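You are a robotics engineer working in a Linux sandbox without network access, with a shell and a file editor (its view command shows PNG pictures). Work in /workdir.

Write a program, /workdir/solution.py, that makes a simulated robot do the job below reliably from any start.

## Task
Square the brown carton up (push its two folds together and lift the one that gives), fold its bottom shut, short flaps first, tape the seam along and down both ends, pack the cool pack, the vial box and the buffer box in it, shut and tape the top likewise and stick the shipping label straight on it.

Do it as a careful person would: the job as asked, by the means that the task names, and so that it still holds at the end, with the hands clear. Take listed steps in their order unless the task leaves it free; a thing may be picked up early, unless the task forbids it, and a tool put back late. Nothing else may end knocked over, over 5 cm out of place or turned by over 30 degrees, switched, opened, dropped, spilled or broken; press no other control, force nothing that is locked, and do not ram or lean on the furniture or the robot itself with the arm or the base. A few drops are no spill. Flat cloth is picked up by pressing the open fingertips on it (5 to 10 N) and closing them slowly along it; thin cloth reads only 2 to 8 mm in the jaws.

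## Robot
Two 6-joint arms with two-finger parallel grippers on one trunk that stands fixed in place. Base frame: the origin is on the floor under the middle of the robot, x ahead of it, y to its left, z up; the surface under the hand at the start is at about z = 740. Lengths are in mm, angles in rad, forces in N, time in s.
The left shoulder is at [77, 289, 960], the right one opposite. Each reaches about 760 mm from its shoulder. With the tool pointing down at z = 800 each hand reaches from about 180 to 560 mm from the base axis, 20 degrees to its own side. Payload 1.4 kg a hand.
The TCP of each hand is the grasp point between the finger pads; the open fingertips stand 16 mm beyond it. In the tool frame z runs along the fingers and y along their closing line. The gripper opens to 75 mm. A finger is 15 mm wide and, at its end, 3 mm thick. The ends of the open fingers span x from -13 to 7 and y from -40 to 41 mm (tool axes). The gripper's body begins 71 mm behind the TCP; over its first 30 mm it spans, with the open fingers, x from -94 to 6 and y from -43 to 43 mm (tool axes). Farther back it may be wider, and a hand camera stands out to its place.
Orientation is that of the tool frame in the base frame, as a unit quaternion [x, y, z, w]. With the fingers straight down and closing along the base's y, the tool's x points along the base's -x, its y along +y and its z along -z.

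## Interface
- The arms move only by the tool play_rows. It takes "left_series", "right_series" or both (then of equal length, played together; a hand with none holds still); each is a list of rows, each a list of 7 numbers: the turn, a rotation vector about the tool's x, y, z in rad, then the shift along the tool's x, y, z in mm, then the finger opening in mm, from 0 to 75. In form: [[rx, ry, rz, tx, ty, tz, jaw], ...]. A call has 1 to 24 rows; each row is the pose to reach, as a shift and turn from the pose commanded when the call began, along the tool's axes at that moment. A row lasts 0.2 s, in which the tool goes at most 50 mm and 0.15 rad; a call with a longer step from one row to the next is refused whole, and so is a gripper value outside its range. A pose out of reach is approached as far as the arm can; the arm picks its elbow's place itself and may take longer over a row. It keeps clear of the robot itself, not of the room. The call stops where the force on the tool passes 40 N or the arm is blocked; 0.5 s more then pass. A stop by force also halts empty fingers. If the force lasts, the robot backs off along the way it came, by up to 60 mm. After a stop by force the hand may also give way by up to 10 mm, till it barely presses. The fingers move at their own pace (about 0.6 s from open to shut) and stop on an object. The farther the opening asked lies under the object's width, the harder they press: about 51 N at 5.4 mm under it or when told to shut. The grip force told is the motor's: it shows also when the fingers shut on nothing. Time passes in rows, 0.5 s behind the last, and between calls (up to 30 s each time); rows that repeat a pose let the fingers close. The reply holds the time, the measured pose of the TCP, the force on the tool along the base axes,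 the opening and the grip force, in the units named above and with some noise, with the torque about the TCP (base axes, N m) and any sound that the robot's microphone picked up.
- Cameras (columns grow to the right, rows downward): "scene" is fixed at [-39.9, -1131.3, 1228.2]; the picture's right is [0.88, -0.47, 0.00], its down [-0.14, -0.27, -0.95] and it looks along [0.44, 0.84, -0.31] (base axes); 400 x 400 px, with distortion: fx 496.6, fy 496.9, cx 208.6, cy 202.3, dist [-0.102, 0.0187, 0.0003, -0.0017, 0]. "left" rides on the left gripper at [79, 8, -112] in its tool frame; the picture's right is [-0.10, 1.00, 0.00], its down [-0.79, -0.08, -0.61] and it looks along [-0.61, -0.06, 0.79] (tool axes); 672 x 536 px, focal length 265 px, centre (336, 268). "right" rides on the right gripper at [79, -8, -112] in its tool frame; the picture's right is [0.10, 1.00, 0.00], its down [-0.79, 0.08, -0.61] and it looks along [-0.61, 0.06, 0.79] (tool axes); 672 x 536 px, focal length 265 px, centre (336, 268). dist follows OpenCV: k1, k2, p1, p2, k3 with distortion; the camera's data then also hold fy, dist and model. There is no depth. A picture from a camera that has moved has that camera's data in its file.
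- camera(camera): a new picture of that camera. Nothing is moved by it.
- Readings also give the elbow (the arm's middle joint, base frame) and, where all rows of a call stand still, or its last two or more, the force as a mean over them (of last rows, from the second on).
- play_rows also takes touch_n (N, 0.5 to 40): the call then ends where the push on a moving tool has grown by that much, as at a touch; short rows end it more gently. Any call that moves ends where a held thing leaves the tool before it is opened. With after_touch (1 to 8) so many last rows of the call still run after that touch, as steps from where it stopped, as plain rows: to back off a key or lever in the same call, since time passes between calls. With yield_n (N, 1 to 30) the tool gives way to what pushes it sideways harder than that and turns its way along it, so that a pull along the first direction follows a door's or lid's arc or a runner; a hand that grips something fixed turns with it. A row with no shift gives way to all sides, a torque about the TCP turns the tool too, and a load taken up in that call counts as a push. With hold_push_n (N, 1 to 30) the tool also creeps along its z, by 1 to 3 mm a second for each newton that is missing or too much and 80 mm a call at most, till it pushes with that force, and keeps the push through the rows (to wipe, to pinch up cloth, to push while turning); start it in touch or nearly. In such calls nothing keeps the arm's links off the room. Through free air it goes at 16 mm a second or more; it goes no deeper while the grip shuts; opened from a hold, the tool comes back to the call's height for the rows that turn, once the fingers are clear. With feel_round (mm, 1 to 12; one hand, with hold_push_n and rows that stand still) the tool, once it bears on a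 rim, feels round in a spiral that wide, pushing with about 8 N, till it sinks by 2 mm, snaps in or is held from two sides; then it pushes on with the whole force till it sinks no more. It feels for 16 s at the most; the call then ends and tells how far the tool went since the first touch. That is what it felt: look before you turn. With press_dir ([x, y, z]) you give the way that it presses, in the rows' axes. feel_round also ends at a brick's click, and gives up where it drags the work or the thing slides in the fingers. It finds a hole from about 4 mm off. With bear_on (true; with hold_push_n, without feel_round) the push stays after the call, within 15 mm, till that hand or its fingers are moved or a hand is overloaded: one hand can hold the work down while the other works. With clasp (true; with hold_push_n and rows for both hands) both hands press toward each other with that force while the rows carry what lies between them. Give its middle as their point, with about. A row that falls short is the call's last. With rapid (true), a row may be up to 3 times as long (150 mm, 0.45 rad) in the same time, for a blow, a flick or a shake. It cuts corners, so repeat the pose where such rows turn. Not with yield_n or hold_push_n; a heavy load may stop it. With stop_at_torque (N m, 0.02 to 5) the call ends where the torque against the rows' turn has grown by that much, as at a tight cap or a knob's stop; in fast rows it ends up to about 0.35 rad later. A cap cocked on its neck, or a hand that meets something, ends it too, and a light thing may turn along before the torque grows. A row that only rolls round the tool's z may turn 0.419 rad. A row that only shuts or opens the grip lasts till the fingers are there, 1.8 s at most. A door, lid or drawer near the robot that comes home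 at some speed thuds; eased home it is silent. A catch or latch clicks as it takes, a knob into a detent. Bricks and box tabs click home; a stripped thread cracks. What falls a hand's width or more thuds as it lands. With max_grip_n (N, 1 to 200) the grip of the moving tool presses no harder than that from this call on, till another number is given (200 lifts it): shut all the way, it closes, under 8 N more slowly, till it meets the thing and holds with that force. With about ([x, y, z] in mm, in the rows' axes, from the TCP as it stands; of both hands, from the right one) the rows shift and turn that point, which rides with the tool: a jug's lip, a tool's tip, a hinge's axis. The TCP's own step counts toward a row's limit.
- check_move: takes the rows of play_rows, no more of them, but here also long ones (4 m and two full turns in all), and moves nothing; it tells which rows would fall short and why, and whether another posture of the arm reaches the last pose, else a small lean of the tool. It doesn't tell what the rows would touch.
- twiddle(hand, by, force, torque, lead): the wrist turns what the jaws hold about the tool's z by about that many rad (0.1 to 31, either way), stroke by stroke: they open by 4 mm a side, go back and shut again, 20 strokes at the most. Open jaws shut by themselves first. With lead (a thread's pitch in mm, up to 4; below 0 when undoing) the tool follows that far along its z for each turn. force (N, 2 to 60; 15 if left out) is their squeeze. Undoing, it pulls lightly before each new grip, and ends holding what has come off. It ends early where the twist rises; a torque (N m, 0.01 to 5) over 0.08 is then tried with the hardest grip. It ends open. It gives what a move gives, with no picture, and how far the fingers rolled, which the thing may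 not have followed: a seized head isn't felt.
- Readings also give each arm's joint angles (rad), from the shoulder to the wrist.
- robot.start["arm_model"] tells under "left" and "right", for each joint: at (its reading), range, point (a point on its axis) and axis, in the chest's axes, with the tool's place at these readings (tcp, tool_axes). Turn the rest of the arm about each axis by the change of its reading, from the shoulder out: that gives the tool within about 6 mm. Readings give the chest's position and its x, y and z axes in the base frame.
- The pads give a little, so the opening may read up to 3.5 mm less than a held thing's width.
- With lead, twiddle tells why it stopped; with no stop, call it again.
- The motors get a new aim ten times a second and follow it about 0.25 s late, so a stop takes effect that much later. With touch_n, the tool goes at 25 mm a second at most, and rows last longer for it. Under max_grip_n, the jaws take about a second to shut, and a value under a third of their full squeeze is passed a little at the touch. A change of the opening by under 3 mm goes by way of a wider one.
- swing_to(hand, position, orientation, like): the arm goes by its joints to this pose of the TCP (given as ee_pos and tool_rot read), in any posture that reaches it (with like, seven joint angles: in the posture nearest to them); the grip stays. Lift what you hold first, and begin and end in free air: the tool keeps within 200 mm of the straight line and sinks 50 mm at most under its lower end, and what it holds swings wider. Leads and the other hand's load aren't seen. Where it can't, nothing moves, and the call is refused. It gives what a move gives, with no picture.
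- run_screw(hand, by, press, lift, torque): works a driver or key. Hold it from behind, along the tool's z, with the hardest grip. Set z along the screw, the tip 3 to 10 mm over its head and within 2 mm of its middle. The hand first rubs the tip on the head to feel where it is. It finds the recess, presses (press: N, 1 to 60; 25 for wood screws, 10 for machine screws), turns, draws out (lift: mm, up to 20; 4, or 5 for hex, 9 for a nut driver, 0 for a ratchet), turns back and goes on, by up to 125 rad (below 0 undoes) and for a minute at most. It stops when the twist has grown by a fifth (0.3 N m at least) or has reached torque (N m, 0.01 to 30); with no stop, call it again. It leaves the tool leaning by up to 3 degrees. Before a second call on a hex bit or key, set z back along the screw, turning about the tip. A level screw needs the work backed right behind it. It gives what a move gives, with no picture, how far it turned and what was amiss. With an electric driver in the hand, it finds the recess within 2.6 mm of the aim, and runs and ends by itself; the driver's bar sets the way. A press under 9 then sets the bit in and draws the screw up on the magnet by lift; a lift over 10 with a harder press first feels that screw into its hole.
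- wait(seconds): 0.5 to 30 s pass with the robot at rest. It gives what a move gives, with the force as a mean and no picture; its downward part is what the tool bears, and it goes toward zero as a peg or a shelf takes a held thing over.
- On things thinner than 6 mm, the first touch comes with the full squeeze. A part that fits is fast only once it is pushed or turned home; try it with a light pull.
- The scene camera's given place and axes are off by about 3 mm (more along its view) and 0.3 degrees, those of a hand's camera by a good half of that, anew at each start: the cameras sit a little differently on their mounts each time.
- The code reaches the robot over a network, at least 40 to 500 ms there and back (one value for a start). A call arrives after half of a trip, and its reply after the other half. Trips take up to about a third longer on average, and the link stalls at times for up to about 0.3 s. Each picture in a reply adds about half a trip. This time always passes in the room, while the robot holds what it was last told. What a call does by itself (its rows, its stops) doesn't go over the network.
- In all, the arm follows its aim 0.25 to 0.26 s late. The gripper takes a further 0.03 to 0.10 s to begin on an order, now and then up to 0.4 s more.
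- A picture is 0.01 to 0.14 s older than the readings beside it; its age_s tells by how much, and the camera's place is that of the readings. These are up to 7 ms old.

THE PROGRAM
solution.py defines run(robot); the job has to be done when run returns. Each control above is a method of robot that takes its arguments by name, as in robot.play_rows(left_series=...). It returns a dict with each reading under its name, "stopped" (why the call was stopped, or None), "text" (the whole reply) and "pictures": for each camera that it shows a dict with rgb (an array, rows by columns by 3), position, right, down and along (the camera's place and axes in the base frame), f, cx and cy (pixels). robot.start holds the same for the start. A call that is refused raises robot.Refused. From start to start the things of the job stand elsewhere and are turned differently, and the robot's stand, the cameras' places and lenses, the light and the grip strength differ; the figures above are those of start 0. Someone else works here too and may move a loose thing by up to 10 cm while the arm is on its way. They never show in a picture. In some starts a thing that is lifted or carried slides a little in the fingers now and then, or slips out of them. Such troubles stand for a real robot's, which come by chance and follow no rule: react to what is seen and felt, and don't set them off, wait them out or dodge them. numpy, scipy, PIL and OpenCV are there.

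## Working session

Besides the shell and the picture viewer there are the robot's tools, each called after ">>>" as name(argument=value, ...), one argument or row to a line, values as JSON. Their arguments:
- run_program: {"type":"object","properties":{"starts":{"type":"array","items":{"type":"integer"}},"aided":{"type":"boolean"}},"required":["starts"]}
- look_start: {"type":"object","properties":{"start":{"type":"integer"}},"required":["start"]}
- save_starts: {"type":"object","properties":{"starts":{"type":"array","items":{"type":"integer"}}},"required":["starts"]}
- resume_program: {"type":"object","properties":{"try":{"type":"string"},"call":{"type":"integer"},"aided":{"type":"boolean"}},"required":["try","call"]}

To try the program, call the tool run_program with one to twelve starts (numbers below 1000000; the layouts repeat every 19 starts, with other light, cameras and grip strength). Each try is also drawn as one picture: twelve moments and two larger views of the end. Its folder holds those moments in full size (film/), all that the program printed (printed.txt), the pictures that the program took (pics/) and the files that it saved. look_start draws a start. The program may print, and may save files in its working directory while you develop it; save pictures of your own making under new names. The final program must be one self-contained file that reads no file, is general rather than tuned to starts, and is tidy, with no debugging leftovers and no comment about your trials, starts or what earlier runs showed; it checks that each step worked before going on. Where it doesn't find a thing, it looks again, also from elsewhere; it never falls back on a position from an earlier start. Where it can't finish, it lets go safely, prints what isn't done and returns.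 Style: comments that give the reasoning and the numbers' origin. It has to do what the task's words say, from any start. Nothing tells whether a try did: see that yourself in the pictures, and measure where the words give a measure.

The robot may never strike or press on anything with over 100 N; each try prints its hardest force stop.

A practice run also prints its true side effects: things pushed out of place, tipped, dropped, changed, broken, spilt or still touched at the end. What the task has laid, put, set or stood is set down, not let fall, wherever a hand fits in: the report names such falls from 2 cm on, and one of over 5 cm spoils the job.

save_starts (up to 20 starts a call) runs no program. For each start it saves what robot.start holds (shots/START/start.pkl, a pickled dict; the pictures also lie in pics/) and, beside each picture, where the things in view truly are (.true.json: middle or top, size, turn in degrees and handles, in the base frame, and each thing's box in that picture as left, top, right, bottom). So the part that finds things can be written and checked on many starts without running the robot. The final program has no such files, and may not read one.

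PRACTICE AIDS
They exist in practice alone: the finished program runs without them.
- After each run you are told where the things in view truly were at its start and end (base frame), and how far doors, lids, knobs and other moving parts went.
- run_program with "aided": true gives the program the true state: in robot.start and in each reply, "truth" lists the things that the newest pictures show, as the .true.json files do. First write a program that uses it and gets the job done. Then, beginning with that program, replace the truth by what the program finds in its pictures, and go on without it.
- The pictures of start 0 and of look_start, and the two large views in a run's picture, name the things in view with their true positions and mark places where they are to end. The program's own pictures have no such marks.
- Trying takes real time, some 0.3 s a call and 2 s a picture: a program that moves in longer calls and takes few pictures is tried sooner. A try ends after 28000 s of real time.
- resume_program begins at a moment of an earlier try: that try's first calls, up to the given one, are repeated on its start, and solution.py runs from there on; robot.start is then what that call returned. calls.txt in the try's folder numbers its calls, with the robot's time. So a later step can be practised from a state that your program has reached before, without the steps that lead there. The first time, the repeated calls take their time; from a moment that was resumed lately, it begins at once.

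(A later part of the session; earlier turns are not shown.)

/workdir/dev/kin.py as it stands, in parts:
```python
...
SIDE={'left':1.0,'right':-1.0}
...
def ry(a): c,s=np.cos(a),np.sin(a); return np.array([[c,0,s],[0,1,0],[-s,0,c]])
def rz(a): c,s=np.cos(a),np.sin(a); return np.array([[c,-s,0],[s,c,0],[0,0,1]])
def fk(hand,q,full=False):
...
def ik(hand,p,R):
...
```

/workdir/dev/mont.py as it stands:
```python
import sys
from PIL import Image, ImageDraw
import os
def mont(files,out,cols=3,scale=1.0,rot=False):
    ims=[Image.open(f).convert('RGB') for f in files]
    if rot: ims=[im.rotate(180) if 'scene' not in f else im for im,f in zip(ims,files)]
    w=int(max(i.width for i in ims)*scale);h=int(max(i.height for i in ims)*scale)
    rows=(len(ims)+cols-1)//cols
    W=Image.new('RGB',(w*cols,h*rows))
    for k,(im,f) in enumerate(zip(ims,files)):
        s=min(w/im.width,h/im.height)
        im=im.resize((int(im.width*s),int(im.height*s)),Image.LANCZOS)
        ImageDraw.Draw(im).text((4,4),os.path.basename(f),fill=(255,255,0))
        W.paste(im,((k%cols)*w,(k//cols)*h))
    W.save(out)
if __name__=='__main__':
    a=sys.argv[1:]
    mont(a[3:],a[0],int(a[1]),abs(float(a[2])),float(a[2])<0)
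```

```bash
cd /workdir; cat > dev/an2.py <<'EOF'
# SIFT bundle adjustment with free camera poses, to see how true joints differ from the readings
import pickle,sys,glob,cv2,itertools
sys.path.insert(0,'dev')
from kin import *
from scipy.optimize import least_squares
from scipy.sparse import lil_matrix
np.set_printoptions(precision=1,suppress=True,linewidth=170)
run=sys.argv[1]
L=pickle.load(open(f'runs/{run}/log.pkl','rb'))
files=sorted(f for f in glob.glob(f'runs/{run}/pics/*.png') if '000_' not in f)
V=[];prev={h:np.delete(L[0][h+'_joint angles'],2) for h in SIDE}
for r in L:
    if r['kind']=='swing':
        h=r['hand'];q=np.delete(r[h+'_joint angles'],2);dq=q-prev[h];prev[h]=q;last=r
    if r['kind']=='pic':
        p=r['pictures'][h]
        Rc=np.array([p['right'],p['down'],p['along']]).T
        V.append(dict(h=h,q=q,dq=dq,c=p['position'],R=Rc,f=p['f'],img=cv2.imread(files[len(V)]),qc=ik(h,*r['cmd']),tp=np.array(last[h+'_ee_pos']),tR=Rot.from_quat(last[h+'_tool_rot']).as_matrix()))
for h in SIDE:
    g=np.max([v['img'].max(2) for v in V if v['h']==h],0); g2=np.std([v['img'].mean(2) for v in V if v['h']==h],0)
    cv2.imwrite(f'tmp/max_{h}.png',g)
    a=np.array([v['tR'].T@(v['c']-v['tp']) for v in V if v['h']==h]); print(h,a.mean(0),a.std(0))
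    print(np.round(np.mean([v['tR'].T@v['R'] for v in V if v['h']==h],0),4).tolist())
pickle.dump(V,open(f'tmp/V_{run}.pkl','wb'))
EOF
python3 dev/an2.py 005_start3; python3 dev/an2.py 005_start7; python3 dev/mont.py tmp/m.png 3 1 tmp/max_left.png tmp/max_right.png runs/005_start7/pics/105_left.png;  ls runs/005_start7/pics | tail -3
```

```text
left [  79.2    7.5 -112.4] [0.6 0.7 0.5]
[[-0.0973, -0.7871, -0.609], [0.9952, -0.077, -0.0595], [-0.0, -0.612, 0.7909]]
right [  79.    -7.6 -112.5] [0.8 0.6 0.3]
[[0.0974, -0.7869, -0.6094], [0.9952, 0.0767, 0.06], [-0.0005, -0.6124, 0.7906]]
left [  79.4    7.7 -112.4] [0.7 0.7 0.5]
[[-0.097, -0.787, -0.6093], [0.9953, -0.0767, -0.0594], [-0.0, -0.6122, 0.7907]]
right [  79.2   -7.6 -112.7] [0.9 0.8 0.7]
[[0.0985, -0.7866, -0.6095], [0.9951, 0.078, 0.0601], [0.0003, -0.6125, 0.7905]]
105_left.png
107_left.json
107_left.png
```

```bash
cd /workdir; cat > dev/an3.py <<'EOF'
import pickle,sys,cv2
sys.path.insert(0,'dev')
from kin import *
from scipy.optimize import least_squares
from scipy.ndimage import map_coordinates, gaussian_filter
np.set_printoptions(precision=1,suppress=True,linewidth=170)
run=sys.argv[1]; V=pickle.load(open(f'tmp/V_{run}.pkl','rb'))
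C=np.array([415,-25 if run.endswith('3') else 75,740.])
GM={}
for h in SIDE:
    g=cv2.imread(f'tmp/max_{h}.png',0); ims=np.array([v['img'].max(2) for v in V if v['h']==h])
    m=(np.percentile(ims,85,axis=0)<85).astype(np.uint8); n,l=cv2.connectedComponents(m); m=(l==l[520,336]).astype(np.uint8)
    m=cv2.morphologyEx(m,cv2.MORPH_CLOSE,np.ones((15,15))); GM[h]=cv2.dilate(m,np.ones((9,9)))>0
def proj(v,x,X):
    R=Rot.from_rotvec(x[:3]/1000).as_matrix()@v['R']; P=(X-v['c']-x[3:])@R
    return P[:,:2]/np.maximum(P[:,2:],1)*v['f']+[336,268]
# SIFT
sift=cv2.SIFT_create(3000,contrastThreshold=.015)
for v in V:
    k,d=sift.detectAndCompute(cv2.cvtColor(v['img'],cv2.COLOR_BGR2GRAY),(~GM[v['h']]).astype(np.uint8))
    v['kp']=np.array([p.pt for p in k])+0.25; v['d']=np.sqrt(d/d.sum(1,keepdims=True))
    u=np.c_[(v['kp']-[336,268])/v['f'],np.ones(len(k))]; v['u']=u/np.linalg.norm(u,axis=1,keepdims=True)
M=[]
for i in range(len(V)):
  for j in range(i):
    S=V[i]['d']@V[j]['d'].T; a=S.argmax(1); b=S.argmax(0); top=np.sort(S,1)[:,-2:]
    ok=(b[a]==np.arange(len(a)))&((1-top[:,1])<.6*(1-top[:,0]))
    ui,uj=V[i]['u'][ok],V[j]['u'][a[ok]]
    if len(ui)>=6: M.append([i,j,ui,uj])
print(len(M),sum(len(m[2]) for m in M))
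def epi(xi,xj,m):
    vi,vj=V[m[0]],V[m[1]]
    a=m[2]@(Rot.from_rotvec(xi[:3]/1000).as_matrix()@vi['R']).T; b=m[3]@(Rot.from_rotvec(xj[:3]/1000).as_matrix()@vj['R']).T
    t=vj['c']+xj[3:]-vi['c']-xi[3:]; na=np.cross(t,a); nb=np.cross(t,b)
    return 265*(na*b).sum(1)/np.sqrt((na**2).sum(1)+(nb**2).sum(1))
X=np.zeros((len(V),6))
for it,sc in enumerate([10,10,6,4,3,2,1.5,1,1,.7,.7,.5,.5,.5]):
    H=np.diag(np.tile([1/50**2]*3+[1/8**2]*3,len(V)))*sc**2*4;g=H@X.ravel();rs=[]
    for m in M:
        i,j=m[:2];x=np.r_[X[i],X[j]];r=epi(x[:6],x[6:],m);J=np.zeros((len(r),12))
        for k in range(12):
            y=x.copy();y[k]+=.01;J[:,k]=(epi(y[:6],y[6:],m)-r)/.01
        w=1/(1+(r/sc)**2)**(1 if it<5 else 2);ix=np.r_[i*6:i*6+6,j*6:j*6+6];H[np.ix_(ix,ix)]+=J.T@(J*w[:,None]);g[ix]+=J.T@(w*r);rs.append(r)
    X-=np.linalg.solve(H,g).reshape(-1,6);rs=np.abs(np.concatenate(rs))
print('median',np.median(rs),(rs<1).mean())
sd=np.sqrt(np.diag(np.linalg.inv(H))).reshape(-1,6)*.5
for v,x,s in zip(V,X,sd): v['x']=x; v['sd']=s
pickle.dump((V,M,GM),open(f'tmp/B_{run}.pkl','wb'))
for v in V: print(v['h'][0],v['x'],v['sd'])
EOF
time python3 dev/an3.py 005_start3
```

```text
946 51876
median 0.3364332637779772 0.6450574446757653
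r [ -5.8 -47.2  -4.9  -4.2  -2.6   5. ] [2.6 3.4 2.6 1.  1.1 1. ]
r [ 33.4 -34.1  -7.6  -3.3  -0.1   0.7] [2.6 3.3 2.5 0.7 0.8 0.7]
r [  3.6 -51.2  -8.8  -2.4  -0.4  -1.3] [2.6 3.3 2.6 1.  1.2 1. ]
r [ 12.9 -44.9  -4.   -0.8  -0.7   4. ] [2.6 3.3 2.6 1.1 1.3 1.1]
r [ 27.5 -20.9  -1.   -1.2  -1.5   6.2] [2.9 3.9 3.3 1.1 0.8 0.9]
r [ -0.1 -49.5  -1.   -5.9  -2.9   3.4] [2.6 3.3 2.5 0.9 1.  0.9]
r [ 33.2 -44.5  -6.6  -2.7  -0.    3.6] [2.6 3.3 2.5 0.7 0.7 0.7]
r [ 20.5 -45.9  -2.1  -2.7  -0.8   4.7] [2.6 3.3 2.5 0.8 0.8 0.8]
r [ 39.6 -22.3  -3.2  -5.1  -1.1   0.1] [2.6 3.3 2.5 0.7 0.7 0.7]
r [ 10.8 -44.5  -5.   -2.5   0.4   8.7] [2.7 3.4 2.8 1.2 1.2 1.2]
r [ 34.4 -22.4  -4.3  -3.5   1.2   2.6] [2.6 3.3 2.5 0.7 0.8 0.7]
r [ 37.4 -22.  -14.   -7.1  -2.6  -2.2] [2.7 3.3 2.5 0.6 0.7 0.7]
r [ 26.  -47.7  -6.7  -7.1   0.2  -0.3] [2.6 3.3 2.5 0.6 0.7 0.7]
r [  3.2 -47.9  -5.4  -5.2  -2.    3.9] [2.6 3.3 2.5 0.8 0.9 0.8]
r [ 35.5 -33.5  -8.5  -3.8   0.2   0.8] [2.6 3.3 2.5 0.7 0.7 0.7]
r [ 36.5 -25.9  -4.8  -5.3  -0.4  -0.2] [2.6 3.3 2.5 0.7 0.8 0.7]
r [ 30.8 -41.6  -5.9  -3.7  -0.1   2.1] [2.6 3.3 2.5 0.7 0.7 0.7]
r [ 31.8 -39.1  -5.7  -1.7  -0.2   2.7] [2.6 3.3 2.5 0.7 0.8 0.7]
r [ 38.1 -26.6   2.9  -2.2  -0.8   2.4] [2.6 3.3 2.5 0.8 0.8 0.8]
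r [ 12.9 -45.7  -8.   -5.1  -1.5   1.5] [2.6 3.3 2.5 0.8 0.8 0.7]
r [ 18.9 -43.5  -8.3  -4.8   0.3   6.5] [2.6 3.4 2.6 1.  1.1 1. ]
r [ 16.2 -46.6   6.7  -0.1  -0.1   5.2] [2.6 3.3 2.6 1.1 1.2 1.1]
l [-10.   60.1  18.1   5.4  -5.3   7.9] [2.6 3.4 2.5 0.9 1.  0.9]
l [13.7 40.4 35.4  1.8 -0.3 -1.5] [2.6 3.3 2.5 0.8 0.8 0.8]
l [-0.6 44.6 40.8  4.   0.8 -0.7] [2.9 3.5 2.5 1.1 1.  1. ]
l [-24.7  50.5  27.7   8.6  -6.1   1. ] [2.6 3.3 2.5 0.9 1.  1. ]
l [-14.1  52.8  28.1   4.   -5.3   0.3] [2.6 3.3 2.5 0.9 1.  1. ]
l [12.3 23.5 33.9  9.8  4.2 -4.5] [2.6 3.3 2.5 0.7 0.7 0.7]
l [17.7 19.1 39.4  5.7  3.5 -3.5] [2.6 3.3 2.5 0.6 0.7 0.7]
l [-2.3 37.1 29.5  6.6  1.5 -5.3] [2.6 3.3 2.5 0.7 0.7 0.7]
l [-8.2 50.5 27.6  8.3 -0.7 -2.9] [2.6 3.3 2.5 0.8 0.8 0.8]
l [11.8 42.7 34.7  1.4 -0.2 -2.1] [2.6 3.4 2.5 0.9 1.  1. ]
l [21.  30.7 41.8  5.   2.4 -2.1] [2.6 3.3 2.5 0.7 0.7 0.7]
l [25.3 32.8 42.5 -1.1  7.7 -6. ] [2.7 3.5 2.7 0.9 0.8 0.9]
l [19.8 36.2 34.9 -3.1 -0.6 -4.3] [2.6 3.3 2.5 0.9 1.  0.9]
l [-13.1  52.4  20.9   9.9  -2.5  -0.6] [2.6 3.3 2.5 0.8 0.9 0.8]
l [-13.6  45.3  34.9   4.3  -2.3  -0. ] [2.8 3.4 2.5 1.1 1.1 1.1]
l [12.4 34.1 35.5 -0.5  3.4 -9.7] [2.6 3.4 2.5 0.9 0.9 0.9]
l [22.  32.6 36.1 -1.7  0.6 -3.5] [2.6 3.4 2.5 0.9 0.9 0.9]
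l [20.  32.3 37.5  1.5  2.1 -3.2] [2.6 3.3 2.5 0.7 0.8 0.7]
l [12.9 30.2 25.5  6.7  3.7 -3.1] [2.6 3.4 2.5 0.7 0.7 0.8]
l [20.5 16.2 44.2  1.6  5.5 -6.7] [2.6 3.4 2.5 0.8 0.7 0.8]
l [20.4 18.3 42.3  2.4  6.7 -5.8] [2.6 3.4 2.5 0.7 0.7 0.7]
l [ 2.1 43.4 28.3  0.1 -3.2 -2.5] [2.6 3.3 2.5 0.9 1.  0.9]
real	0m54.105s
user	1m3.756s
sys	0m1.425s
```

```bash
cd /workdir; (python3 dev/an3.py 005_start7 | head -2); cat > dev/an4.py <<'EOF'
import pickle,sys,cv2
sys.path.insert(0,'dev')
from kin import *
np.set_printoptions(precision=0,suppress=True,linewidth=190)
def mount(h):
    s=SIDE[h];M=np.array([[-.0975*s,-.787,-.6093],[.9952,-.077*s,-.0597*s],[0,-.6122,.7907]]);u,_,v=np.linalg.svd(M)
    return np.array([79.2,7.6*s,-112.5]),u@v
if __name__=='__main__':
 for run in sys.argv[1:]:
  V,M,GM=pickle.load(open(f'tmp/B_{run}.pkl','rb'))
  for v in V[::2]:
    h=v['h'];cp,cR=mount(h);R0=v['R']@cR.T;p0=v['c']-R0@cp
    R1=Rot.from_rotvec(v['x'][:3]/1000).as_matrix()@R0;p1=v['c']+v['x'][3:]-R1@cp
    print(h[0],'tool rot',R0.T@v['x'][:3],'tcp base',p1-p0,'tcp tool',R0.T@(p1-p0),'dq',(ik(h,p1,R1)-ik(h,p0,R0))*1000,'q',ik(h,p0,R0)*57.3)
EOF
python3 dev/an4.py 005_start3 005_start7
```

```text
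946 57536
median 0.32782388695167775 0.6642797552836485
r tool rot [-26.  22. -33.] tcp base [ 2. -3.  3.] tcp tool [ 2.  2. -4.] dq [-13. -16.   9. -23. -14. -19.] q [-28.  13. 125.  63.  43. 100.]
r tool rot [ -7. -50. -13.] tcp base [ 3. -1.  4.] tcp tool [-3.  1. -3.] dq [ -9. -34.  22. -38. -15.  -0.] q [-13.  12.  89.  80.  65.  -9.]
r tool rot [34.  2. -5.] tcp base [1. 1. 7.] tcp tool [-1. -3. -6.] dq [ -3. -29.  19. -23. -10.  -1.] q [  36.   19.  104.   49.   78. -110.]
r tool rot [-46. -24.  22.] tcp base [0. 1. 8.] tcp tool [-2.  3. -7.] dq [  1. -49.  37. -41.  -3.  10.] q [ 30.   3. 121.  33. 105.  59.]
r tool rot [ 16. -34.  26.] tcp base [-3.  2.  5.] tcp tool [-2. -0. -6.] dq [  9. -36.  27. -30.   1.  15.] q [ 55.   9. 113.  36. 118. -30.]
r tool rot [  2. -34.  24.] tcp base [-2.  3.  7.] tcp tool [-4. -0. -7.] dq [  8. -31.  11. -13.   0.  15.] q [ 48.   5. 115.  35. 116. -10.]
r tool rot [-45. -28.  12.] tcp base [-3.  2.  4.] tcp tool [ 3.  1. -4.] dq [ 10. -59.  72. -65.   6.  15.] q [30. 19. 81. 67. 96. 61.]
r tool rot [-20. -39.  24.] tcp base [-1.  2.  5.] tcp tool [-1.  1. -5.] dq [  3. -43.  38. -40.  -2.  14.] q [ 40.  18.  94.  54. 108.  22.]
r tool rot [-30. -39.  17.] tcp base [-1.  1.  7.] tcp tool [-2.  2. -7.] dq [  3. -48.  39. -41.  -1.  10.] q [ 31.  12. 101.  48. 101.  35.]
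r tool rot [  3. -44.  16.] tcp base [-1.  1.  8.] tcp tool [-5. -2. -7.] dq [  2. -44.  17. -17.  -7.   4.] q [ 45. -10. 131.  26. 108. -15.]
r tool rot [47.  1. -9.] tcp base [-1.  2.  8.] tcp tool [-5. -3. -6.] dq [  4. -47.  24. -31.  -4.  17.] q [ 12. -11. 121.  50.  66. -98.]
l tool rot [  5.  14. -62.] tcp base [ 3. -5.  4.] tcp tool [-1. -6.  2.] dq [  6.  16. -29.  20. -11.  59.] q [ 9. 41. 92. 30. 29. 38.]
l tool rot [-13.   8. -59.] tcp base [-2. -1.  1.] tcp tool [0. 2. 0.] dq [  1. -11.  21.   1. -12.  52.] q [ 13.  51.  52.  79.  52. 110.]
l tool rot [  1.  14. -60.] tcp base [ 3. -3. -4.] tcp tool [-2.  1.  6.] dq [  1.  31.  -4. -12.  -9.  51.] q [ 14.  -5. 124.  31.  49.  32.]
l tool rot [-32.  14. -31.] tcp base [ 4.  9. -6.] tcp tool [-3.  9.  6.] dq [-18.   8.   5.  19.  -0.  22.] q [ 54.  54.  35.  77. 105.  59.]
l tool rot [-15.   5. -56.] tcp base [ 2. -1. -4.] tcp tool [-3. -1.  4.] dq [ -1.  22.  -9.   5. -10.  44.] q [ 17.  17. 119.  21.  50. 107.]
l tool rot [-27.  16. -46.] tcp base [ 3.  8. -6.] tcp tool [-3. 10.  3.] dq [-18.   8.   4.  21.  -1.  25.] q [47. 46. 39. 77. 84. 50.]
l tool rot [ 14.  22. -47.] tcp base [-1.  1. -7.] tcp tool [ 4. -1.  6.] dq [-1. 20. -2. 10.  4. 37.] q [ 41.   8.  80.  70.  70. -42.]
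l tool rot [-12.  18. -55.] tcp base [-1. -5.  2.] tcp tool [4. 2. 3.] dq [  9.  -8.  16.  -7. -21.  61.] q [  3.  36.  76.  75.  44. 102.]
l tool rot [ 17.  22. -46.] tcp base [-0.  2. -6.] tcp tool [ 4. -0.  5.] dq [ -5.  26. -17.  21.   2.  32.] q [ 43.  20.  71.  73.  74. -45.]
l tool rot [ 11.  33. -22.] tcp base [ 8.  6. -7.] tcp tool [8. 6. 7.] dq [-26.  26. -30.  35. -15.  12.] q [ 58.  26.  98.  15. 107. -22.]
l tool rot [ 25.  27. -34.] tcp base [ 4.  9. -8.] tcp tool [10. -3.  7.] dq [-16.  22. -16.  27.   2.  27.] q [ 60.  49.  48.  66. 104. -56.]
r tool rot [ 79. -18.  -2.] tcp base [  7. -10.  -5.] tcp tool [ -6. -10.   5.] dq [ -3.  37. -43.  58.  62.   8.] q [ 52.  20.  86.  52. 102.  52.]
r tool rot [36. 35. 27.] tcp base [-3.  2. -0.] tcp tool [3. 2. 1.] dq [ 20.  25. -32.  43.  31.  31.] q [ 5.  9. 93. 71. 65. 10.]
r tool rot [-42.  32.  12.] tcp base [  6. -14.  -3.] tcp tool [13.  9. -0.] dq [-17.  16. -16.  40.  35. -12.] q [ 47.  33.  84.  53.  80. -99.]
r tool rot [ 56. -33.  -7.] tcp base [  7. -12.  -0.] tcp tool [-12.  -6.   4.] dq [-15.  28. -43.  56.  44.  -6.] q [ 44.  17. 104.  41. 109.  73.]
r tool rot [ 39.  62. -21.] tcp base [ 10. -12.   3.] tcp tool [ 10. -12.   3.] dq [-18.  22. -26.  43.  54. -14.] q [ 63.  28.  86.  48. 121. -22.]
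r tool rot [ 69.  39. -20.] tcp base [  9. -10.  -2.] tcp tool [  5. -11.   7.] dq [ -8.  33. -22.  31.  66.  -4.] q [ 58.  24.  92.  46. 120.   1.]
r tool rot [ 59. -33.   3.] tcp base [  4. -12.  -1.] tcp tool [-9. -9.  2.] dq [ -8.  30. -52.  67.  47.   2.] q [41. 33. 57. 76. 98. 73.]
r tool rot [83.  9.  4.] tcp base [ 5. -7.  2.] tcp tool [-3. -8.  1.] dq [  2.  55. -88.  91.  64.  27.] q [ 50.  36.  68.  66. 110.  33.]
r tool rot [68. -4. -8.] tcp base [  5. -11.   2.] tcp tool [ -6. -10.   0.] dq [ -7.  32. -57.  72.  47.  -2.] q [ 43.  26.  82.  56. 105.  47.]
r tool rot [ 53.  47. -21.] tcp base [ 10. -11.  -2.] tcp tool [  5. -13.   6.] dq [-19.  33. -26.  33.  47. -19.] q [ 58.   8. 113.  30. 115.  -4.]
r tool rot [-33.  52.  20.] tcp base [ 2. -7. -6.] tcp tool [9. 3. 3.] dq [  1.  34. -25.  35.  45.  10.] q [ 32.  -3. 115.  42.  74. -79.]
l tool rot [ -2.   2. -13.] tcp base [ 3. -4. 14.] tcp tool [  2. -14.  -3.] dq [  9. -16. -30.  33.   0.  28.] q [-5. 46. 82. 59. 28. 11.]
l tool rot [-15.  29.  -3.] tcp base [-4.  2.  0.] tcp tool [ 4. -1. -2.] dq [  9.   8. -20.  40.  21.   3.] q [ 30.  -2. 102.  51.  73.  -3.]
l tool rot [  2.   4. -17.] tcp base [-0. -4.  7.] tcp tool [-0. -8. -2.] dq [ 12.  -7. -18.  17.   1.  30.] q [ -7.  -2. 118.  52.  41.   4.]
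l tool rot [-33. -22.  14.] tcp base [3. 3. 1.] tcp tool [-5. -0.  1.] dq [ -5.  26. -49.  60.  16.  -2.] q [ 51.  13. 104.  40. 114.  97.]
l tool rot [-38.  11.   3.] tcp base [0. 9. 1.] tcp tool [ 1.  9. -0.] dq [ -5.   7. -15.  39.  23.   2.] q [ 50.  40.  61.  67. 107.  36.]
l tool rot [  2.  -9. -11.] tcp base [ 3. -4.  7.] tcp tool [ 7. -4. -2.] dq [ 15. -15. -15.  11.  11.  35.] q [ -1.  17. 117.  38.  45.  85.]
l tool rot [ 8. 30. -5.] tcp base [-1.  3.  0.] tcp tool [ 2. -0. -2.] dq [  5.  13. -21.  32.  22.   2.] q [ 25. -12. 128.  37.  71. -54.]
l tool rot [ 32.  21. -12.] tcp base [-2.  7. -3.] tcp tool [ 4. -7. -1.] dq [-1.  4. -5. 30. 26.  2.] q [  37.   22.   91.   50.   70. -101.]
l tool rot [  9.  29. -10.] tcp base [-3.  1.  0.] tcp tool [ 1. -3. -1.] dq [ 14.  10. -17.  27.  23.  15.] q [ 25.  -2.  91.  77.  65. -58.]
l tool rot [-30.  19.   1.] tcp base [-2.  6.  2.] tcp tool [ 3.  5. -3.] dq [  0.   7. -21.  43.  20.   3.] q [43. 28. 75. 62. 97. 23.]
l tool rot [ 1. 30. -8.] tcp base [-5.  3. -1.] tcp tool [ 3. -5.  0.] dq [14. -6.  8. 11. 27. 16.] q [ 30.   8.  87.  74.  71. -58.]
```

```bash
cd /workdir; cat > dev/an5.py <<'EOF'
import pickle,sys,cv2
sys.path.insert(0,'dev')
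from kin import *
from an4 import mount
from scipy.optimize import least_squares
np.set_printoptions(precision=1,suppress=True,linewidth=190)
def gtorque(h,q):
    # rough link masses
    p,R,pts=fk(h,q,True); s=SIDE[h]
    ms=[(1.2,(pts[0]+pts[1])/2,1),(1.0,(pts[1]+pts[2])/2,2),(.45,pts[3],3),(.4,pts[3]+R@[0,0,30],4),(.7,p-R@[40,0,85],5)]
    Rb=rz(-s*q[0]); ay=Rb[:,1]; a5=Rb@ry(q[1]+q[2]+q[3])@[-s,0,0]; a6=-s*R[:,2]
    ax=[None,ay,ay,ay,a5,a6]; org=[None,pts[0],pts[1],pts[2],pts[3],pts[3]]
    t=np.zeros(6)
    for j in range(1,6):
        for m,c,k in ms:
            if k>=j: t[j]+=ax[j]@np.cross((c-org[j])/1000,[0,0,-9.81*m])
    return t
def model(v,P,terms):
    h=v['h'];q=v['qr'];d=np.zeros(6)
    for k,t in enumerate(terms):
        a=P[12+6*k:18+6*k]/1000
        if t=='off': d+=a
        if t=='sag': d+=a*v['tg']
        if t=='lash': d+=a*v['sg']
        if t=='lashg': d+=a*np.tanh(v['tg']/.1)
        if t=='sin': d+=a*np.sin(q)
        if t=='cos': d+=a*np.cos(q)
        if t=='sin2': d+=a*np.sin(2*q)
        if t=='cos2': d+=a*np.cos(2*q)
        if t=='lin': d+=a*q
    p,R=fk(h,q+d);cp,cR=mount(h)
    c=p+R@(cp+P[3:6]);Rc=R@Rot.from_rotvec(P[:3]/1000).as_matrix()@cR
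    b=np.array([60,SIDE[h]*300,920]);Q=Rot.from_rotvec(P[6:9]/1000).as_matrix()
    return b+Q@(c-b)+P[9:12],Q@Rc
if __name__=='__main__':
 for run in sys.argv[1:]:
  V,M,GM=pickle.load(open(f'tmp/B_{run}.pkl','rb'))
  for v in V:
    h=v['h'];cp,cR=mount(h);R0=v['R']@cR.T;p0=v['c']-R0@cp;v['qr']=ik(h,p0,R0);v['tg']=gtorque(h,v['qr']);v['sg']=np.tanh((v['qc']-v['qr'])/.003)
    v['R1']=Rot.from_rotvec(v['x'][:3]/1000).as_matrix()@v['R'];v['c1']=v['c']+v['x'][3:]
  for terms,base in ((['off'],0),(['off'],1),(['off','sag'],0),(['off','sag'],1),(['off','sag','lash'],0),(['off','sag','lashg'],0),(['off','sag','lin'],0),(['off','sag','sin','cos'],0),(['off','sag','lash','lashg','sin','cos'],1)):
    n=12+6*len(terms)
    def res(x,raw=False):
        G=Rot.from_rotvec(x[:3]/1000).as_matrix();o=np.array([400,0,900]);out=[]
        for v in V:
            P=x[7:7+n] if v['h']=='right' else x[7+n:]
            c,R=model(v,P,terms)
            out.append(np.r_[Rot.from_matrix(G@v['R1']@R.T).as_rotvec()*1000,o+G@(v['c1']-o)*(1+x[6]/1000)+x[3:6]-c])
        out=np.array(out)
        if raw: return out
        pr=np.r_[[3]*3,[1.5]*3,[20 if base else .01]*3,[10 if base else .01]*3,[50]*(n-12)]
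        return np.r_[(out/[1,1,1,.5,.5,.5]).ravel(),x[7:]/np.tile(pr,2)]
    s=least_squares(res,np.zeros(7+2*n),loss='soft_l1',max_nfev=15);o=res(s.x,True)
    print(run,terms,base,'rms',np.sqrt((o**2).mean(0)),'gauge',s.x[:7])
    if terms in (['off','sag','lash'],) or len(terms)==6:
        print(s.x[7:].reshape(2,-1,6).transpose(1,0,2).reshape(-1,12))
EOF
time python3 dev/an5.py 005_start3 005_start7
```

```text
005_start3 ['off'] 0 rms [1.7 3.4 3.1 1.2 0.9 1.6] gauge [ 3.5 19.2 16.7 -1.7 10.3 -2.  17.4]
005_start3 ['off'] 1 rms [1.5 3.4 2.9 0.9 0.8 1.3] gauge [ 4.2 16.9 17.  -0.8 10.3 -4.7 23. ]
005_start3 ['off', 'sag'] 0 rms [1.6 3.3 3.  1.2 1.  1.4] gauge [ 3.5 20.4 17.3 -2.5 10.6 -1.7 17.1]
005_start3 ['off', 'sag'] 1 rms [1.5 3.2 2.9 0.9 0.8 1.2] gauge [ 5.  17.8 11.9 -1.3  8.5 -4.2 23.6]
005_start3 ['off', 'sag', 'lash'] 0 rms [1.6 2.8 2.5 1.2 0.8 1.2] gauge [ 2.8 23.1 15.7 -2.9  9.3 -2.8 16.4]
[[ -1.6  -1.4   0.    1.4  -1.8  -6.5  -0.5   2.3  12.6  -0.3   3.2   1.5]
 [  0.    0.    0.    0.   -0.    0.   -0.   -0.    0.   -0.    0.   -0. ]
 [ 15.9  -3.3  13.4 -31.  -16.5  12.8 -28.4  -2.1   1.2  43.2 -16.   46.1]
 [ -0.    0.1  -1.9   3.9   5.1   1.3  -0.    0.6  -0.2   3.8   1.1  -1.3]
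 [ -3.7  -1.1  -2.7  -2.   -2.1  -0.3  -3.5  -0.8  -0.3   0.1  -1.3  -0.9]]
005_start3 ['off', 'sag', 'lashg'] 0 rms [1.4 3.2 3.  1.2 1.  1.4] gauge [ 3.8 20.6 17.8 -2.9 10.6 -1.9 16.3]
005_start3 ['off', 'sag', 'lin'] 0 rms [1.4 3.2 2.5 1.  0.8 1.4] gauge [ 2.9 24.  18.1 -3.5  9.5 -3.9 10.4]
005_start3 ['off', 'sag', 'sin', 'cos'] 0 rms [1.7 3.1 2.6 1.3 0.9 1.2] gauge [ 2.7 22.1 17.  -3.3  9.7 -2.3 10.5]
005_start3 ['off', 'sag', 'lash', 'lashg', 'sin', 'cos'] 1 rms [2.6 3.  3.1 1.9 1.  1.6] gauge [ 1.6  5.3 -1.1  1.5  1.7 -1.3  6.4]
[[ -2.1  -1.7   2.7   0.6  -0.4   0.5  -1.5   3.4 -13.4  -0.9  -1.    6. ]
 [ -0.1  -5.5  -0.7  -5.8  -1.7  -4.5  -4.7  -0.3   4.1   4.3   0.1   5.9]
 [ -0.7  -2.   -1.1  -4.3  -6.5   3.   -4.1   1.1   1.2   6.3  -3.1  14.1]
 [  0.   -0.7  -3.1   0.3  -1.6  -0.    0.    0.2   2.2   1.5  -2.3   0. ]
 [ -1.    0.2  -2.2  -3.8  -0.6  -0.7  -2.    0.5   0.1   0.3  -1.6  -0.5]
 [  0.   -2.   -1.1   0.9  -1.8  -0.3  -0.    1.1   1.2   4.7  -0.4   0.2]
 [ -2.    1.   -0.2  -4.   -4.5   0.2  -3.1   0.    0.7   4.4  -0.3   1.2]
 [ -1.2  -2.3   0.8  -1.1  -2.6   2.8  -2.3   1.7   3.3   3.1  -3.5   1.1]]
005_start7 ['off'] 0 rms [3.6 4.4 4.7 1.  2.2 1.8] gauge [-10.6  30.6 -10.6  -7.7  -6.3  -9.9  21.5]
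005_start7 ['off'] 1 rms [3.5 4.2 4.6 1.3 2.  1.8] gauge [-6.9 21.  -2.1 -6.9 -2.2 -6.7 10.7]
005_start7 ['off', 'sag'] 0 rms [3.6 4.  4.7 1.9 2.3 2.3] gauge [ -1.9  26.4  -8.9  -8.6  -3.7 -19.2  10.5]
005_start7 ['off', 'sag'] 1 rms [3.2 4.  4.4 2.4 2.3 2. ] gauge [-3.2 17.4 -1.7 -6.8 -2.  -9.4  3.9]
005_start7 ['off', 'sag', 'lash'] 0 rms [3.9 4.4 4.4 2.2 2.1 2.4] gauge [  0.2  22.6  -6.5  -7.   -2.9 -19.5   9.1]
[[ 5.8  0.2  5.5  0.3  1.9  4.6  0.6  3.2  0.4  1.9 -3.   3. ]
 [ 0.  -0.  -0.   0.   0.   0.   0.  -0.  -0.  -0.  -0.  -0. ]
 [-6.1  6.6  0.7 10.3 30.8  6.5  0.1  0.4 -0.8  2.   7.5  0.1]
 [ 0.   1.5  5.8  4.4 -3.3 -0.1 -0.   1.7  4.8  4.6 -1.3  0. ]
 [-1.8 -6.4 -0.6  1.7  0.1  0.7 -4.4 -3.4 -0.6  0.9  0.   0.7]]
005_start7 ['off', 'sag', 'lashg'] 0 rms [3.5 3.5 4.5 1.  2.1 1.9] gauge [ -8.3  33.8  -8.7  -9.2  -4.9 -14.3  17.7]
005_start7 ['off', 'sag', 'lin'] 0 rms [3.6 3.9 4.1 1.3 2.1 1.9] gauge [ -9.8  41.8  -9.4  -9.8  -4.6 -10.1  23.7]
005_start7 ['off', 'sag', 'sin', 'cos'] 0 rms [3.5 3.3 3.8 1.  2.  1.7] gauge [-8.3 38.7 -9.1 -9.8 -4.9 -9.2 22.8]
005_start7 ['off', 'sag', 'lash', 'lashg', 'sin', 'cos'] 1 rms [3.1 3.4 3.4 1.  1.9 1.8] gauge [-6.3 22.5 -2.  -7.4 -1.7 -5.4 10.3]
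[[  3.3   1.    2.4   0.3   0.8   2.3   0.2   0.9  -0.9   1.1  -1.2  -0.5]
 [  4.7 -10.4  -1.2   4.7   2.8   2.1   1.3 -13.5   1.9   1.6  -1.3   2.2]
 [ -1.3   3.6   3.5  29.5  21.8   8.2  -2.    3.1   2.3  11.6  -5.9   4.6]
 [ -0.    0.9   0.4   6.9   2.3   0.2   0.    0.    1.8   4.6   0.3   0.3]
 [ -2.5  -3.9  -0.8   0.9  -1.   -0.9  -2.2  -2.4  -1.8  -0.8  -0.7   0. ]
 [ -0.    3.6   3.5   2.6  -2.1   1.9   0.    3.1   2.3   1.3   2.9   3. ]
 [  1.7   1.1  -4.7  18.8  14.6   1.9  -0.6   1.2   1.4   9.7  -1.2   1.4]
 [  1.6  -0.4   2.   16.4   3.7   1.9   2.1   0.3   6.4   8.8   0.2  -0.3]]
real	5m25.710s
user	5m50.269s
sys	0m0.217s
```

```bash
cd /workdir; cat > dev/an6.py <<'EOF'
import pickle,sys,cv2,time
sys.path.insert(0,'dev')
from kin import *
from an4 import mount
from an5 import gtorque,model
import scipy.sparse as sp
np.set_printoptions(precision=1,suppress=True,linewidth=190)
def load(run):
  V,M,GM=pickle.load(open(f'tmp/B_{run}.pkl','rb'))
  for v in V:
    h=v['h'];cp,cR=mount(h);R0=v['R']@cR.T;p0=v['c']-R0@cp;v['qr']=ik(h,p0,R0);v['tg']=gtorque(h,v['qr']);v['sg']=np.tanh((v['qc']-v['qr'])/.003)
    v['R1']=Rot.from_rotvec(v['x'][:3]/1000).as_matrix()@v['R'];v['c1']=v['c']+v['x'][3:]
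  I=np.concatenate([[m[0]]*len(m[2]) for m in M]);J=np.concatenate([[m[1]]*len(m[2]) for m in M]);A=np.concatenate([m[2] for m in M]);B=np.concatenate([m[3] for m in M])
  return V,I,J,A,B
def epi(c,R,I,J,A,B,jac=True):
    a=np.einsum('nij,nj->ni',R[I],A);b=np.einsum('nij,nj->ni',R[J],B);t=c[J]-c[I]
    ta=np.cross(t,a);bt=np.cross(b,t);k=265/np.sqrt((ta**2).sum(1)+(bt**2).sum(1));n=np.cross(a,b);e=(t*n).sum(1);r=e*k
    # depth check
    if not jac:
        ab=(a*b).sum(1);da=((t*a).sum(1)-ab*(t*b).sum(1))/(1-ab**2+1e-12);db=(ab*(t*a).sum(1)-(t*b).sum(1))/(1-ab**2+1e-12)
        return r,da,db,c[I]+a*da[:,None]
    dt=n-t*(e/(t*t).sum(1))[:,None]
    D=np.c_[np.cross(a,bt)/1000,-dt,np.cross(b,ta)/1000,dt]*k[:,None]
    col=np.c_[I[:,None]*6+np.arange(6),J[:,None]*6+np.arange(6)]
    return r,sp.csr_matrix((D.ravel(),col.ravel(),np.arange(0,D.size+1,12)),shape=(len(r),6*len(c)))
if __name__=='__main__':
 for run in sys.argv[1:]:
  V,I,J,A,B=load(run)
  c=np.array([v['c1'] for v in V]);R=np.array([v['R1'] for v in V])
  r,da,db,X=epi(c,R,I,J,A,B,False);ok=(abs(r)<1.2)&(da>120)&(db>120)&(da<4000);I,J,A,B=I[ok],J[ok],A[ok],B[ok]
  print(run,ok.sum(),'free rms',np.sqrt((r[ok]**2).mean()).round(3),np.median(abs(r[ok])).round(3))
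  for terms,base in ((['off'],0),(['off'],1),(['off','sag'],0),(['off','sag','lash'],0),(['off','sag','lashg'],0),(['off','sag','lin'],0),(['off','sag','sin','cos'],0),(['off','sag','lash','lashg'],0),(['off','sag','lash','lashg'],1),(['off','sag','lash','lashg','sin','cos'],1)):
    n=12+6*len(terms);x=np.zeros((2,n));pr=np.tile(np.r_[[3]*3,[1.5]*3,[20 if base else .01]*3,[10 if base else .01]*3,[50]*6,[20]*(n-18)],2)
    for it,sc in enumerate([30,10,3,2,1,1,1,1]):
        cR=[model(v,x[int(v['h']=='left')],terms) for v in V];c=np.array([a[0] for a in cR]);R=np.array([a[1] for a in cR])
        if it in(0,2):
          G=np.zeros((len(V),6,2,n))
          for i,v in enumerate(V):
            a=int(v['h']=='left')
            for k in range(n):
                y=x[a].copy();y[k]+=.01;c2,R2=model(v,y,terms);W=R2@R[i].T;G[i,:,a,k]=np.r_[W[2,1]*1000,W[0,2]*1000,W[1,0]*1000,c2-c[i]]*100
          G=G.reshape(len(V)*6,-1)
        r,D=epi(c,R,I,J,A,B);w=1/(1+(r/sc)**2)/10
        H=G.T@(D.T@D.multiply(w[:,None])).toarray()@G+np.diag(1/pr**2);g=G.T@(D.T@(w*r))+x.ravel()/pr**2
        x-=np.linalg.solve(H,g).reshape(2,n)
    print(terms,base,'rms %.3f med %.3f'%(np.sqrt((r**2).mean()),np.median(abs(r))))
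    if (terms==['off','sag','lash','lashg'] and not base) or terms==['off'] and not base: print(x.reshape(2,-1,6).transpose(1,0,2).reshape(-1,12))
EOF
time timeout 300 python3 dev/an6.py 005_start3 005_start7
```

```text
005_start3 33548 free rms 0.326 0.156
['off'] 0 rms 0.559 med 0.325
[[ -0.9   0.2   0.6   0.5  -1.2  -0.6  -3.6  -2.3  -0.2   2.2   0.3   0.2]
 [ -0.    0.    0.   -0.   -0.    0.    0.   -0.    0.    0.    0.   -0. ]
 [ 20.1  -0.4  10.5 -46.9 -16.8  13.9 -41.   18.9  -4.8  42.2 -17.   27.3]]
['off'] 1 rms 0.524 med 0.316
['off', 'sag'] 0 rms 0.503 med 0.304
['off', 'sag', 'lash'] 0 rms 0.413 med 0.235
['off', 'sag', 'lashg'] 0 rms 0.484 med 0.294
['off', 'sag', 'lin'] 0 rms 0.484 med 0.279
['off', 'sag', 'sin', 'cos'] 0 rms 0.460 med 0.266
['off', 'sag', 'lash', 'lashg'] 0 rms 0.400 med 0.224
[[ -1.    1.3   0.6  -0.1  -1.2  -1.6  -1.1   1.5  -0.8   0.2   1.3   1.5]
 [  0.    0.    0.   -0.   -0.    0.   -0.   -0.    0.    0.    0.   -0. ]
 [ 21.3  -4.7   4.5 -36.2 -16.9  12.3 -37.4  -2.8   5.9  40.1 -18.8  35.9]
 [ -0.    0.7   0.3   0.7   8.4   0.5  -0.    1.2  -0.5   4.3   9.    1. ]
 [ -1.6   0.   -0.4  -1.5  -1.   -1.2  -2.7  -1.3  -0.3  -0.2  -0.9  -0.7]
 [ -0.   -0.8   0.7   1.5   1.3   5.2  -0.   -0.4   0.9   2.8   1.9   9.5]]
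['off', 'sag', 'lash', 'lashg'] 1 rms 0.386 med 0.217
['off', 'sag', 'lash', 'lashg', 'sin', 'cos'] 1 rms 0.367 med 0.199
005_start7 38008 free rms 0.344 0.161
['off'] 0 rms 0.592 med 0.362
[[  1.9   0.7  -0.1  -0.    0.4   1.5   0.1  -2.4   0.4   3.6  -0.7  -1.3]
 [ -0.    0.   -0.   -0.    0.    0.    0.   -0.   -0.    0.   -0.   -0. ]
 [ -4.3  12.3   3.6  64.6  32.8  11.    4.3  13.7   1.6  35.8 -13.6  11.5]]
['off'] 1 rms 0.596 med 0.371
['off', 'sag'] 0 rms 0.522 med 0.313
['off', 'sag', 'lash'] 0 rms 0.411 med 0.231
['off', 'sag', 'lashg'] 0 rms 0.493 med 0.295
['off', 'sag', 'lin'] 0 rms 0.504 med 0.300
['off', 'sag', 'sin', 'cos'] 0 rms 0.481 med 0.278
['off', 'sag', 'lash', 'lashg'] 0 rms 0.392 med 0.211
[[  1.8   1.1  -0.1  -0.1   0.3   2.2   2.2   0.3  -0.    2.4   0.1   0.5]
 [ -0.    0.   -0.    0.    0.   -0.   -0.   -0.   -0.   -0.   -0.    0. ]
 [ -3.7   5.6   2.7  66.3  33.8  12.3   8.5   5.8   4.1  32.5 -12.1  16.1]
 [ -0.    1.1  -0.3   6.7   8.9   1.1  -0.    0.8  -0.6   7.2   0.6  -0.4]
 [ -2.2  -1.    0.7   0.9  -0.3  -0.7  -3.5  -0.6   0.4   0.   -1.5  -0.4]
 [ -0.    0.9   0.4   0.5   1.2  10.7  -0.    0.9   0.7   2.2   3.2  -3.3]]
['off', 'sag', 'lash', 'lashg'] 1 rms 0.390 med 0.209
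['off', 'sag', 'lash', 'lashg', 'sin', 'cos'] 1 rms 0.373 med 0.190
real	0m23.102s
user	0m33.898s
sys	0m0.448s
```

```bash
cd /workdir; cat > dev/an7.py <<'EOF'
from an6 import *
def fit(run,terms,base,prior):
    V,I,J,A,B=load(run)
    c=np.array([v['c1'] for v in V]);R=np.array([v['R1'] for v in V])
    r,da,db,X=epi(c,R,I,J,A,B,False);ok=(abs(r)<1.2)&(da>120)&(db>120)&(da<4000);I,J,A,B=I[ok],J[ok],A[ok],B[ok]
    n=12+6*len(terms);x=np.zeros((2,n));pr=np.tile(np.r_[[3]*3,[1.5]*3,[20 if base else .01]*3,[10 if base else .01]*3,[50]*6,prior],2)
    for it,sc in enumerate([30,10,3,2,1,1,1,1]):
        cR=[model(v,x[int(v['h']=='left')],terms) for v in V];c=np.array([a[0] for a in cR]);R=np.array([a[1] for a in cR])
        if it in(0,2):
          G=np.zeros((len(V),6,2,n))
          for i,v in enumerate(V):
            a=int(v['h']=='left')
            for k in range(n):
                y=x[a].copy();y[k]+=.01;c2,R2=model(v,y,terms);W=R2@R[i].T;G[i,:,a,k]=np.r_[W[2,1]*1000,W[0,2]*1000,W[1,0]*1000,c2-c[i]]*100
          G=G.reshape(len(V)*6,-1)
        r,D=epi(c,R,I,J,A,B);w=1/(1+(r/sc)**2)/10
        H=G.T@(D.T@D.multiply(w[:,None])).toarray()@G+np.diag(1/pr**2);g=G.T@(D.T@(w*r))+x.ravel()/pr**2
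        x-=np.linalg.solve(H,g).reshape(2,n)
    for v,a,b in zip(V,c,R): v['c2']=a;v['R2']=b
    return V,x
def ortho(v,x0,x1,y0,y1,z,s=2):
    xs=np.arange(x1,x0,-1/s);ys=np.arange(y1,y0,-1/s);X,Y=np.meshgrid(xs,ys,indexing='ij')
    P=(np.dstack([X,Y,np.full_like(X,z)])-v['c2'])@v['R2'];uv=P[...,:2]/np.maximum(P[...,2:],1)*v['f']+[335.5,267.5]
    return cv2.remap(v['img'],uv.astype(np.float32),None,cv2.INTER_LINEAR)
if __name__=='__main__':
  out=[]
  for run,cy in (('005_start3',-25),('005_start7',75)):
    V,x=fit(run,['off','sag','lash','lashg'],0,[5]*18);pickle.dump(V,open(f'tmp/C_{run}.pkl','wb'))
    row=[]
    for h in SIDE:
        o=np.median([ortho(v,265,565,cy-290,cy+140,752) for v in V if v['h']==h],0).astype(np.uint8)
        for xx in (415-127,415-50.5,415+50.5,415+127): cv2.line(o,(0,int((565-xx)*2)),(860,int((565-xx)*2)),(0,255,0),1)
        for yy in (cy+110,cy-40,cy-260): cv2.line(o,(int((cy+140-yy)*2),0),(int((cy+140-yy)*2),600),(0,255,0),1)
        row.append(o)
    out.append(np.hstack(row))
  cv2.imwrite('tmp/m.png',np.vstack(out))
EOF
python3 dev/an7.py
```

```text
(no output)
```

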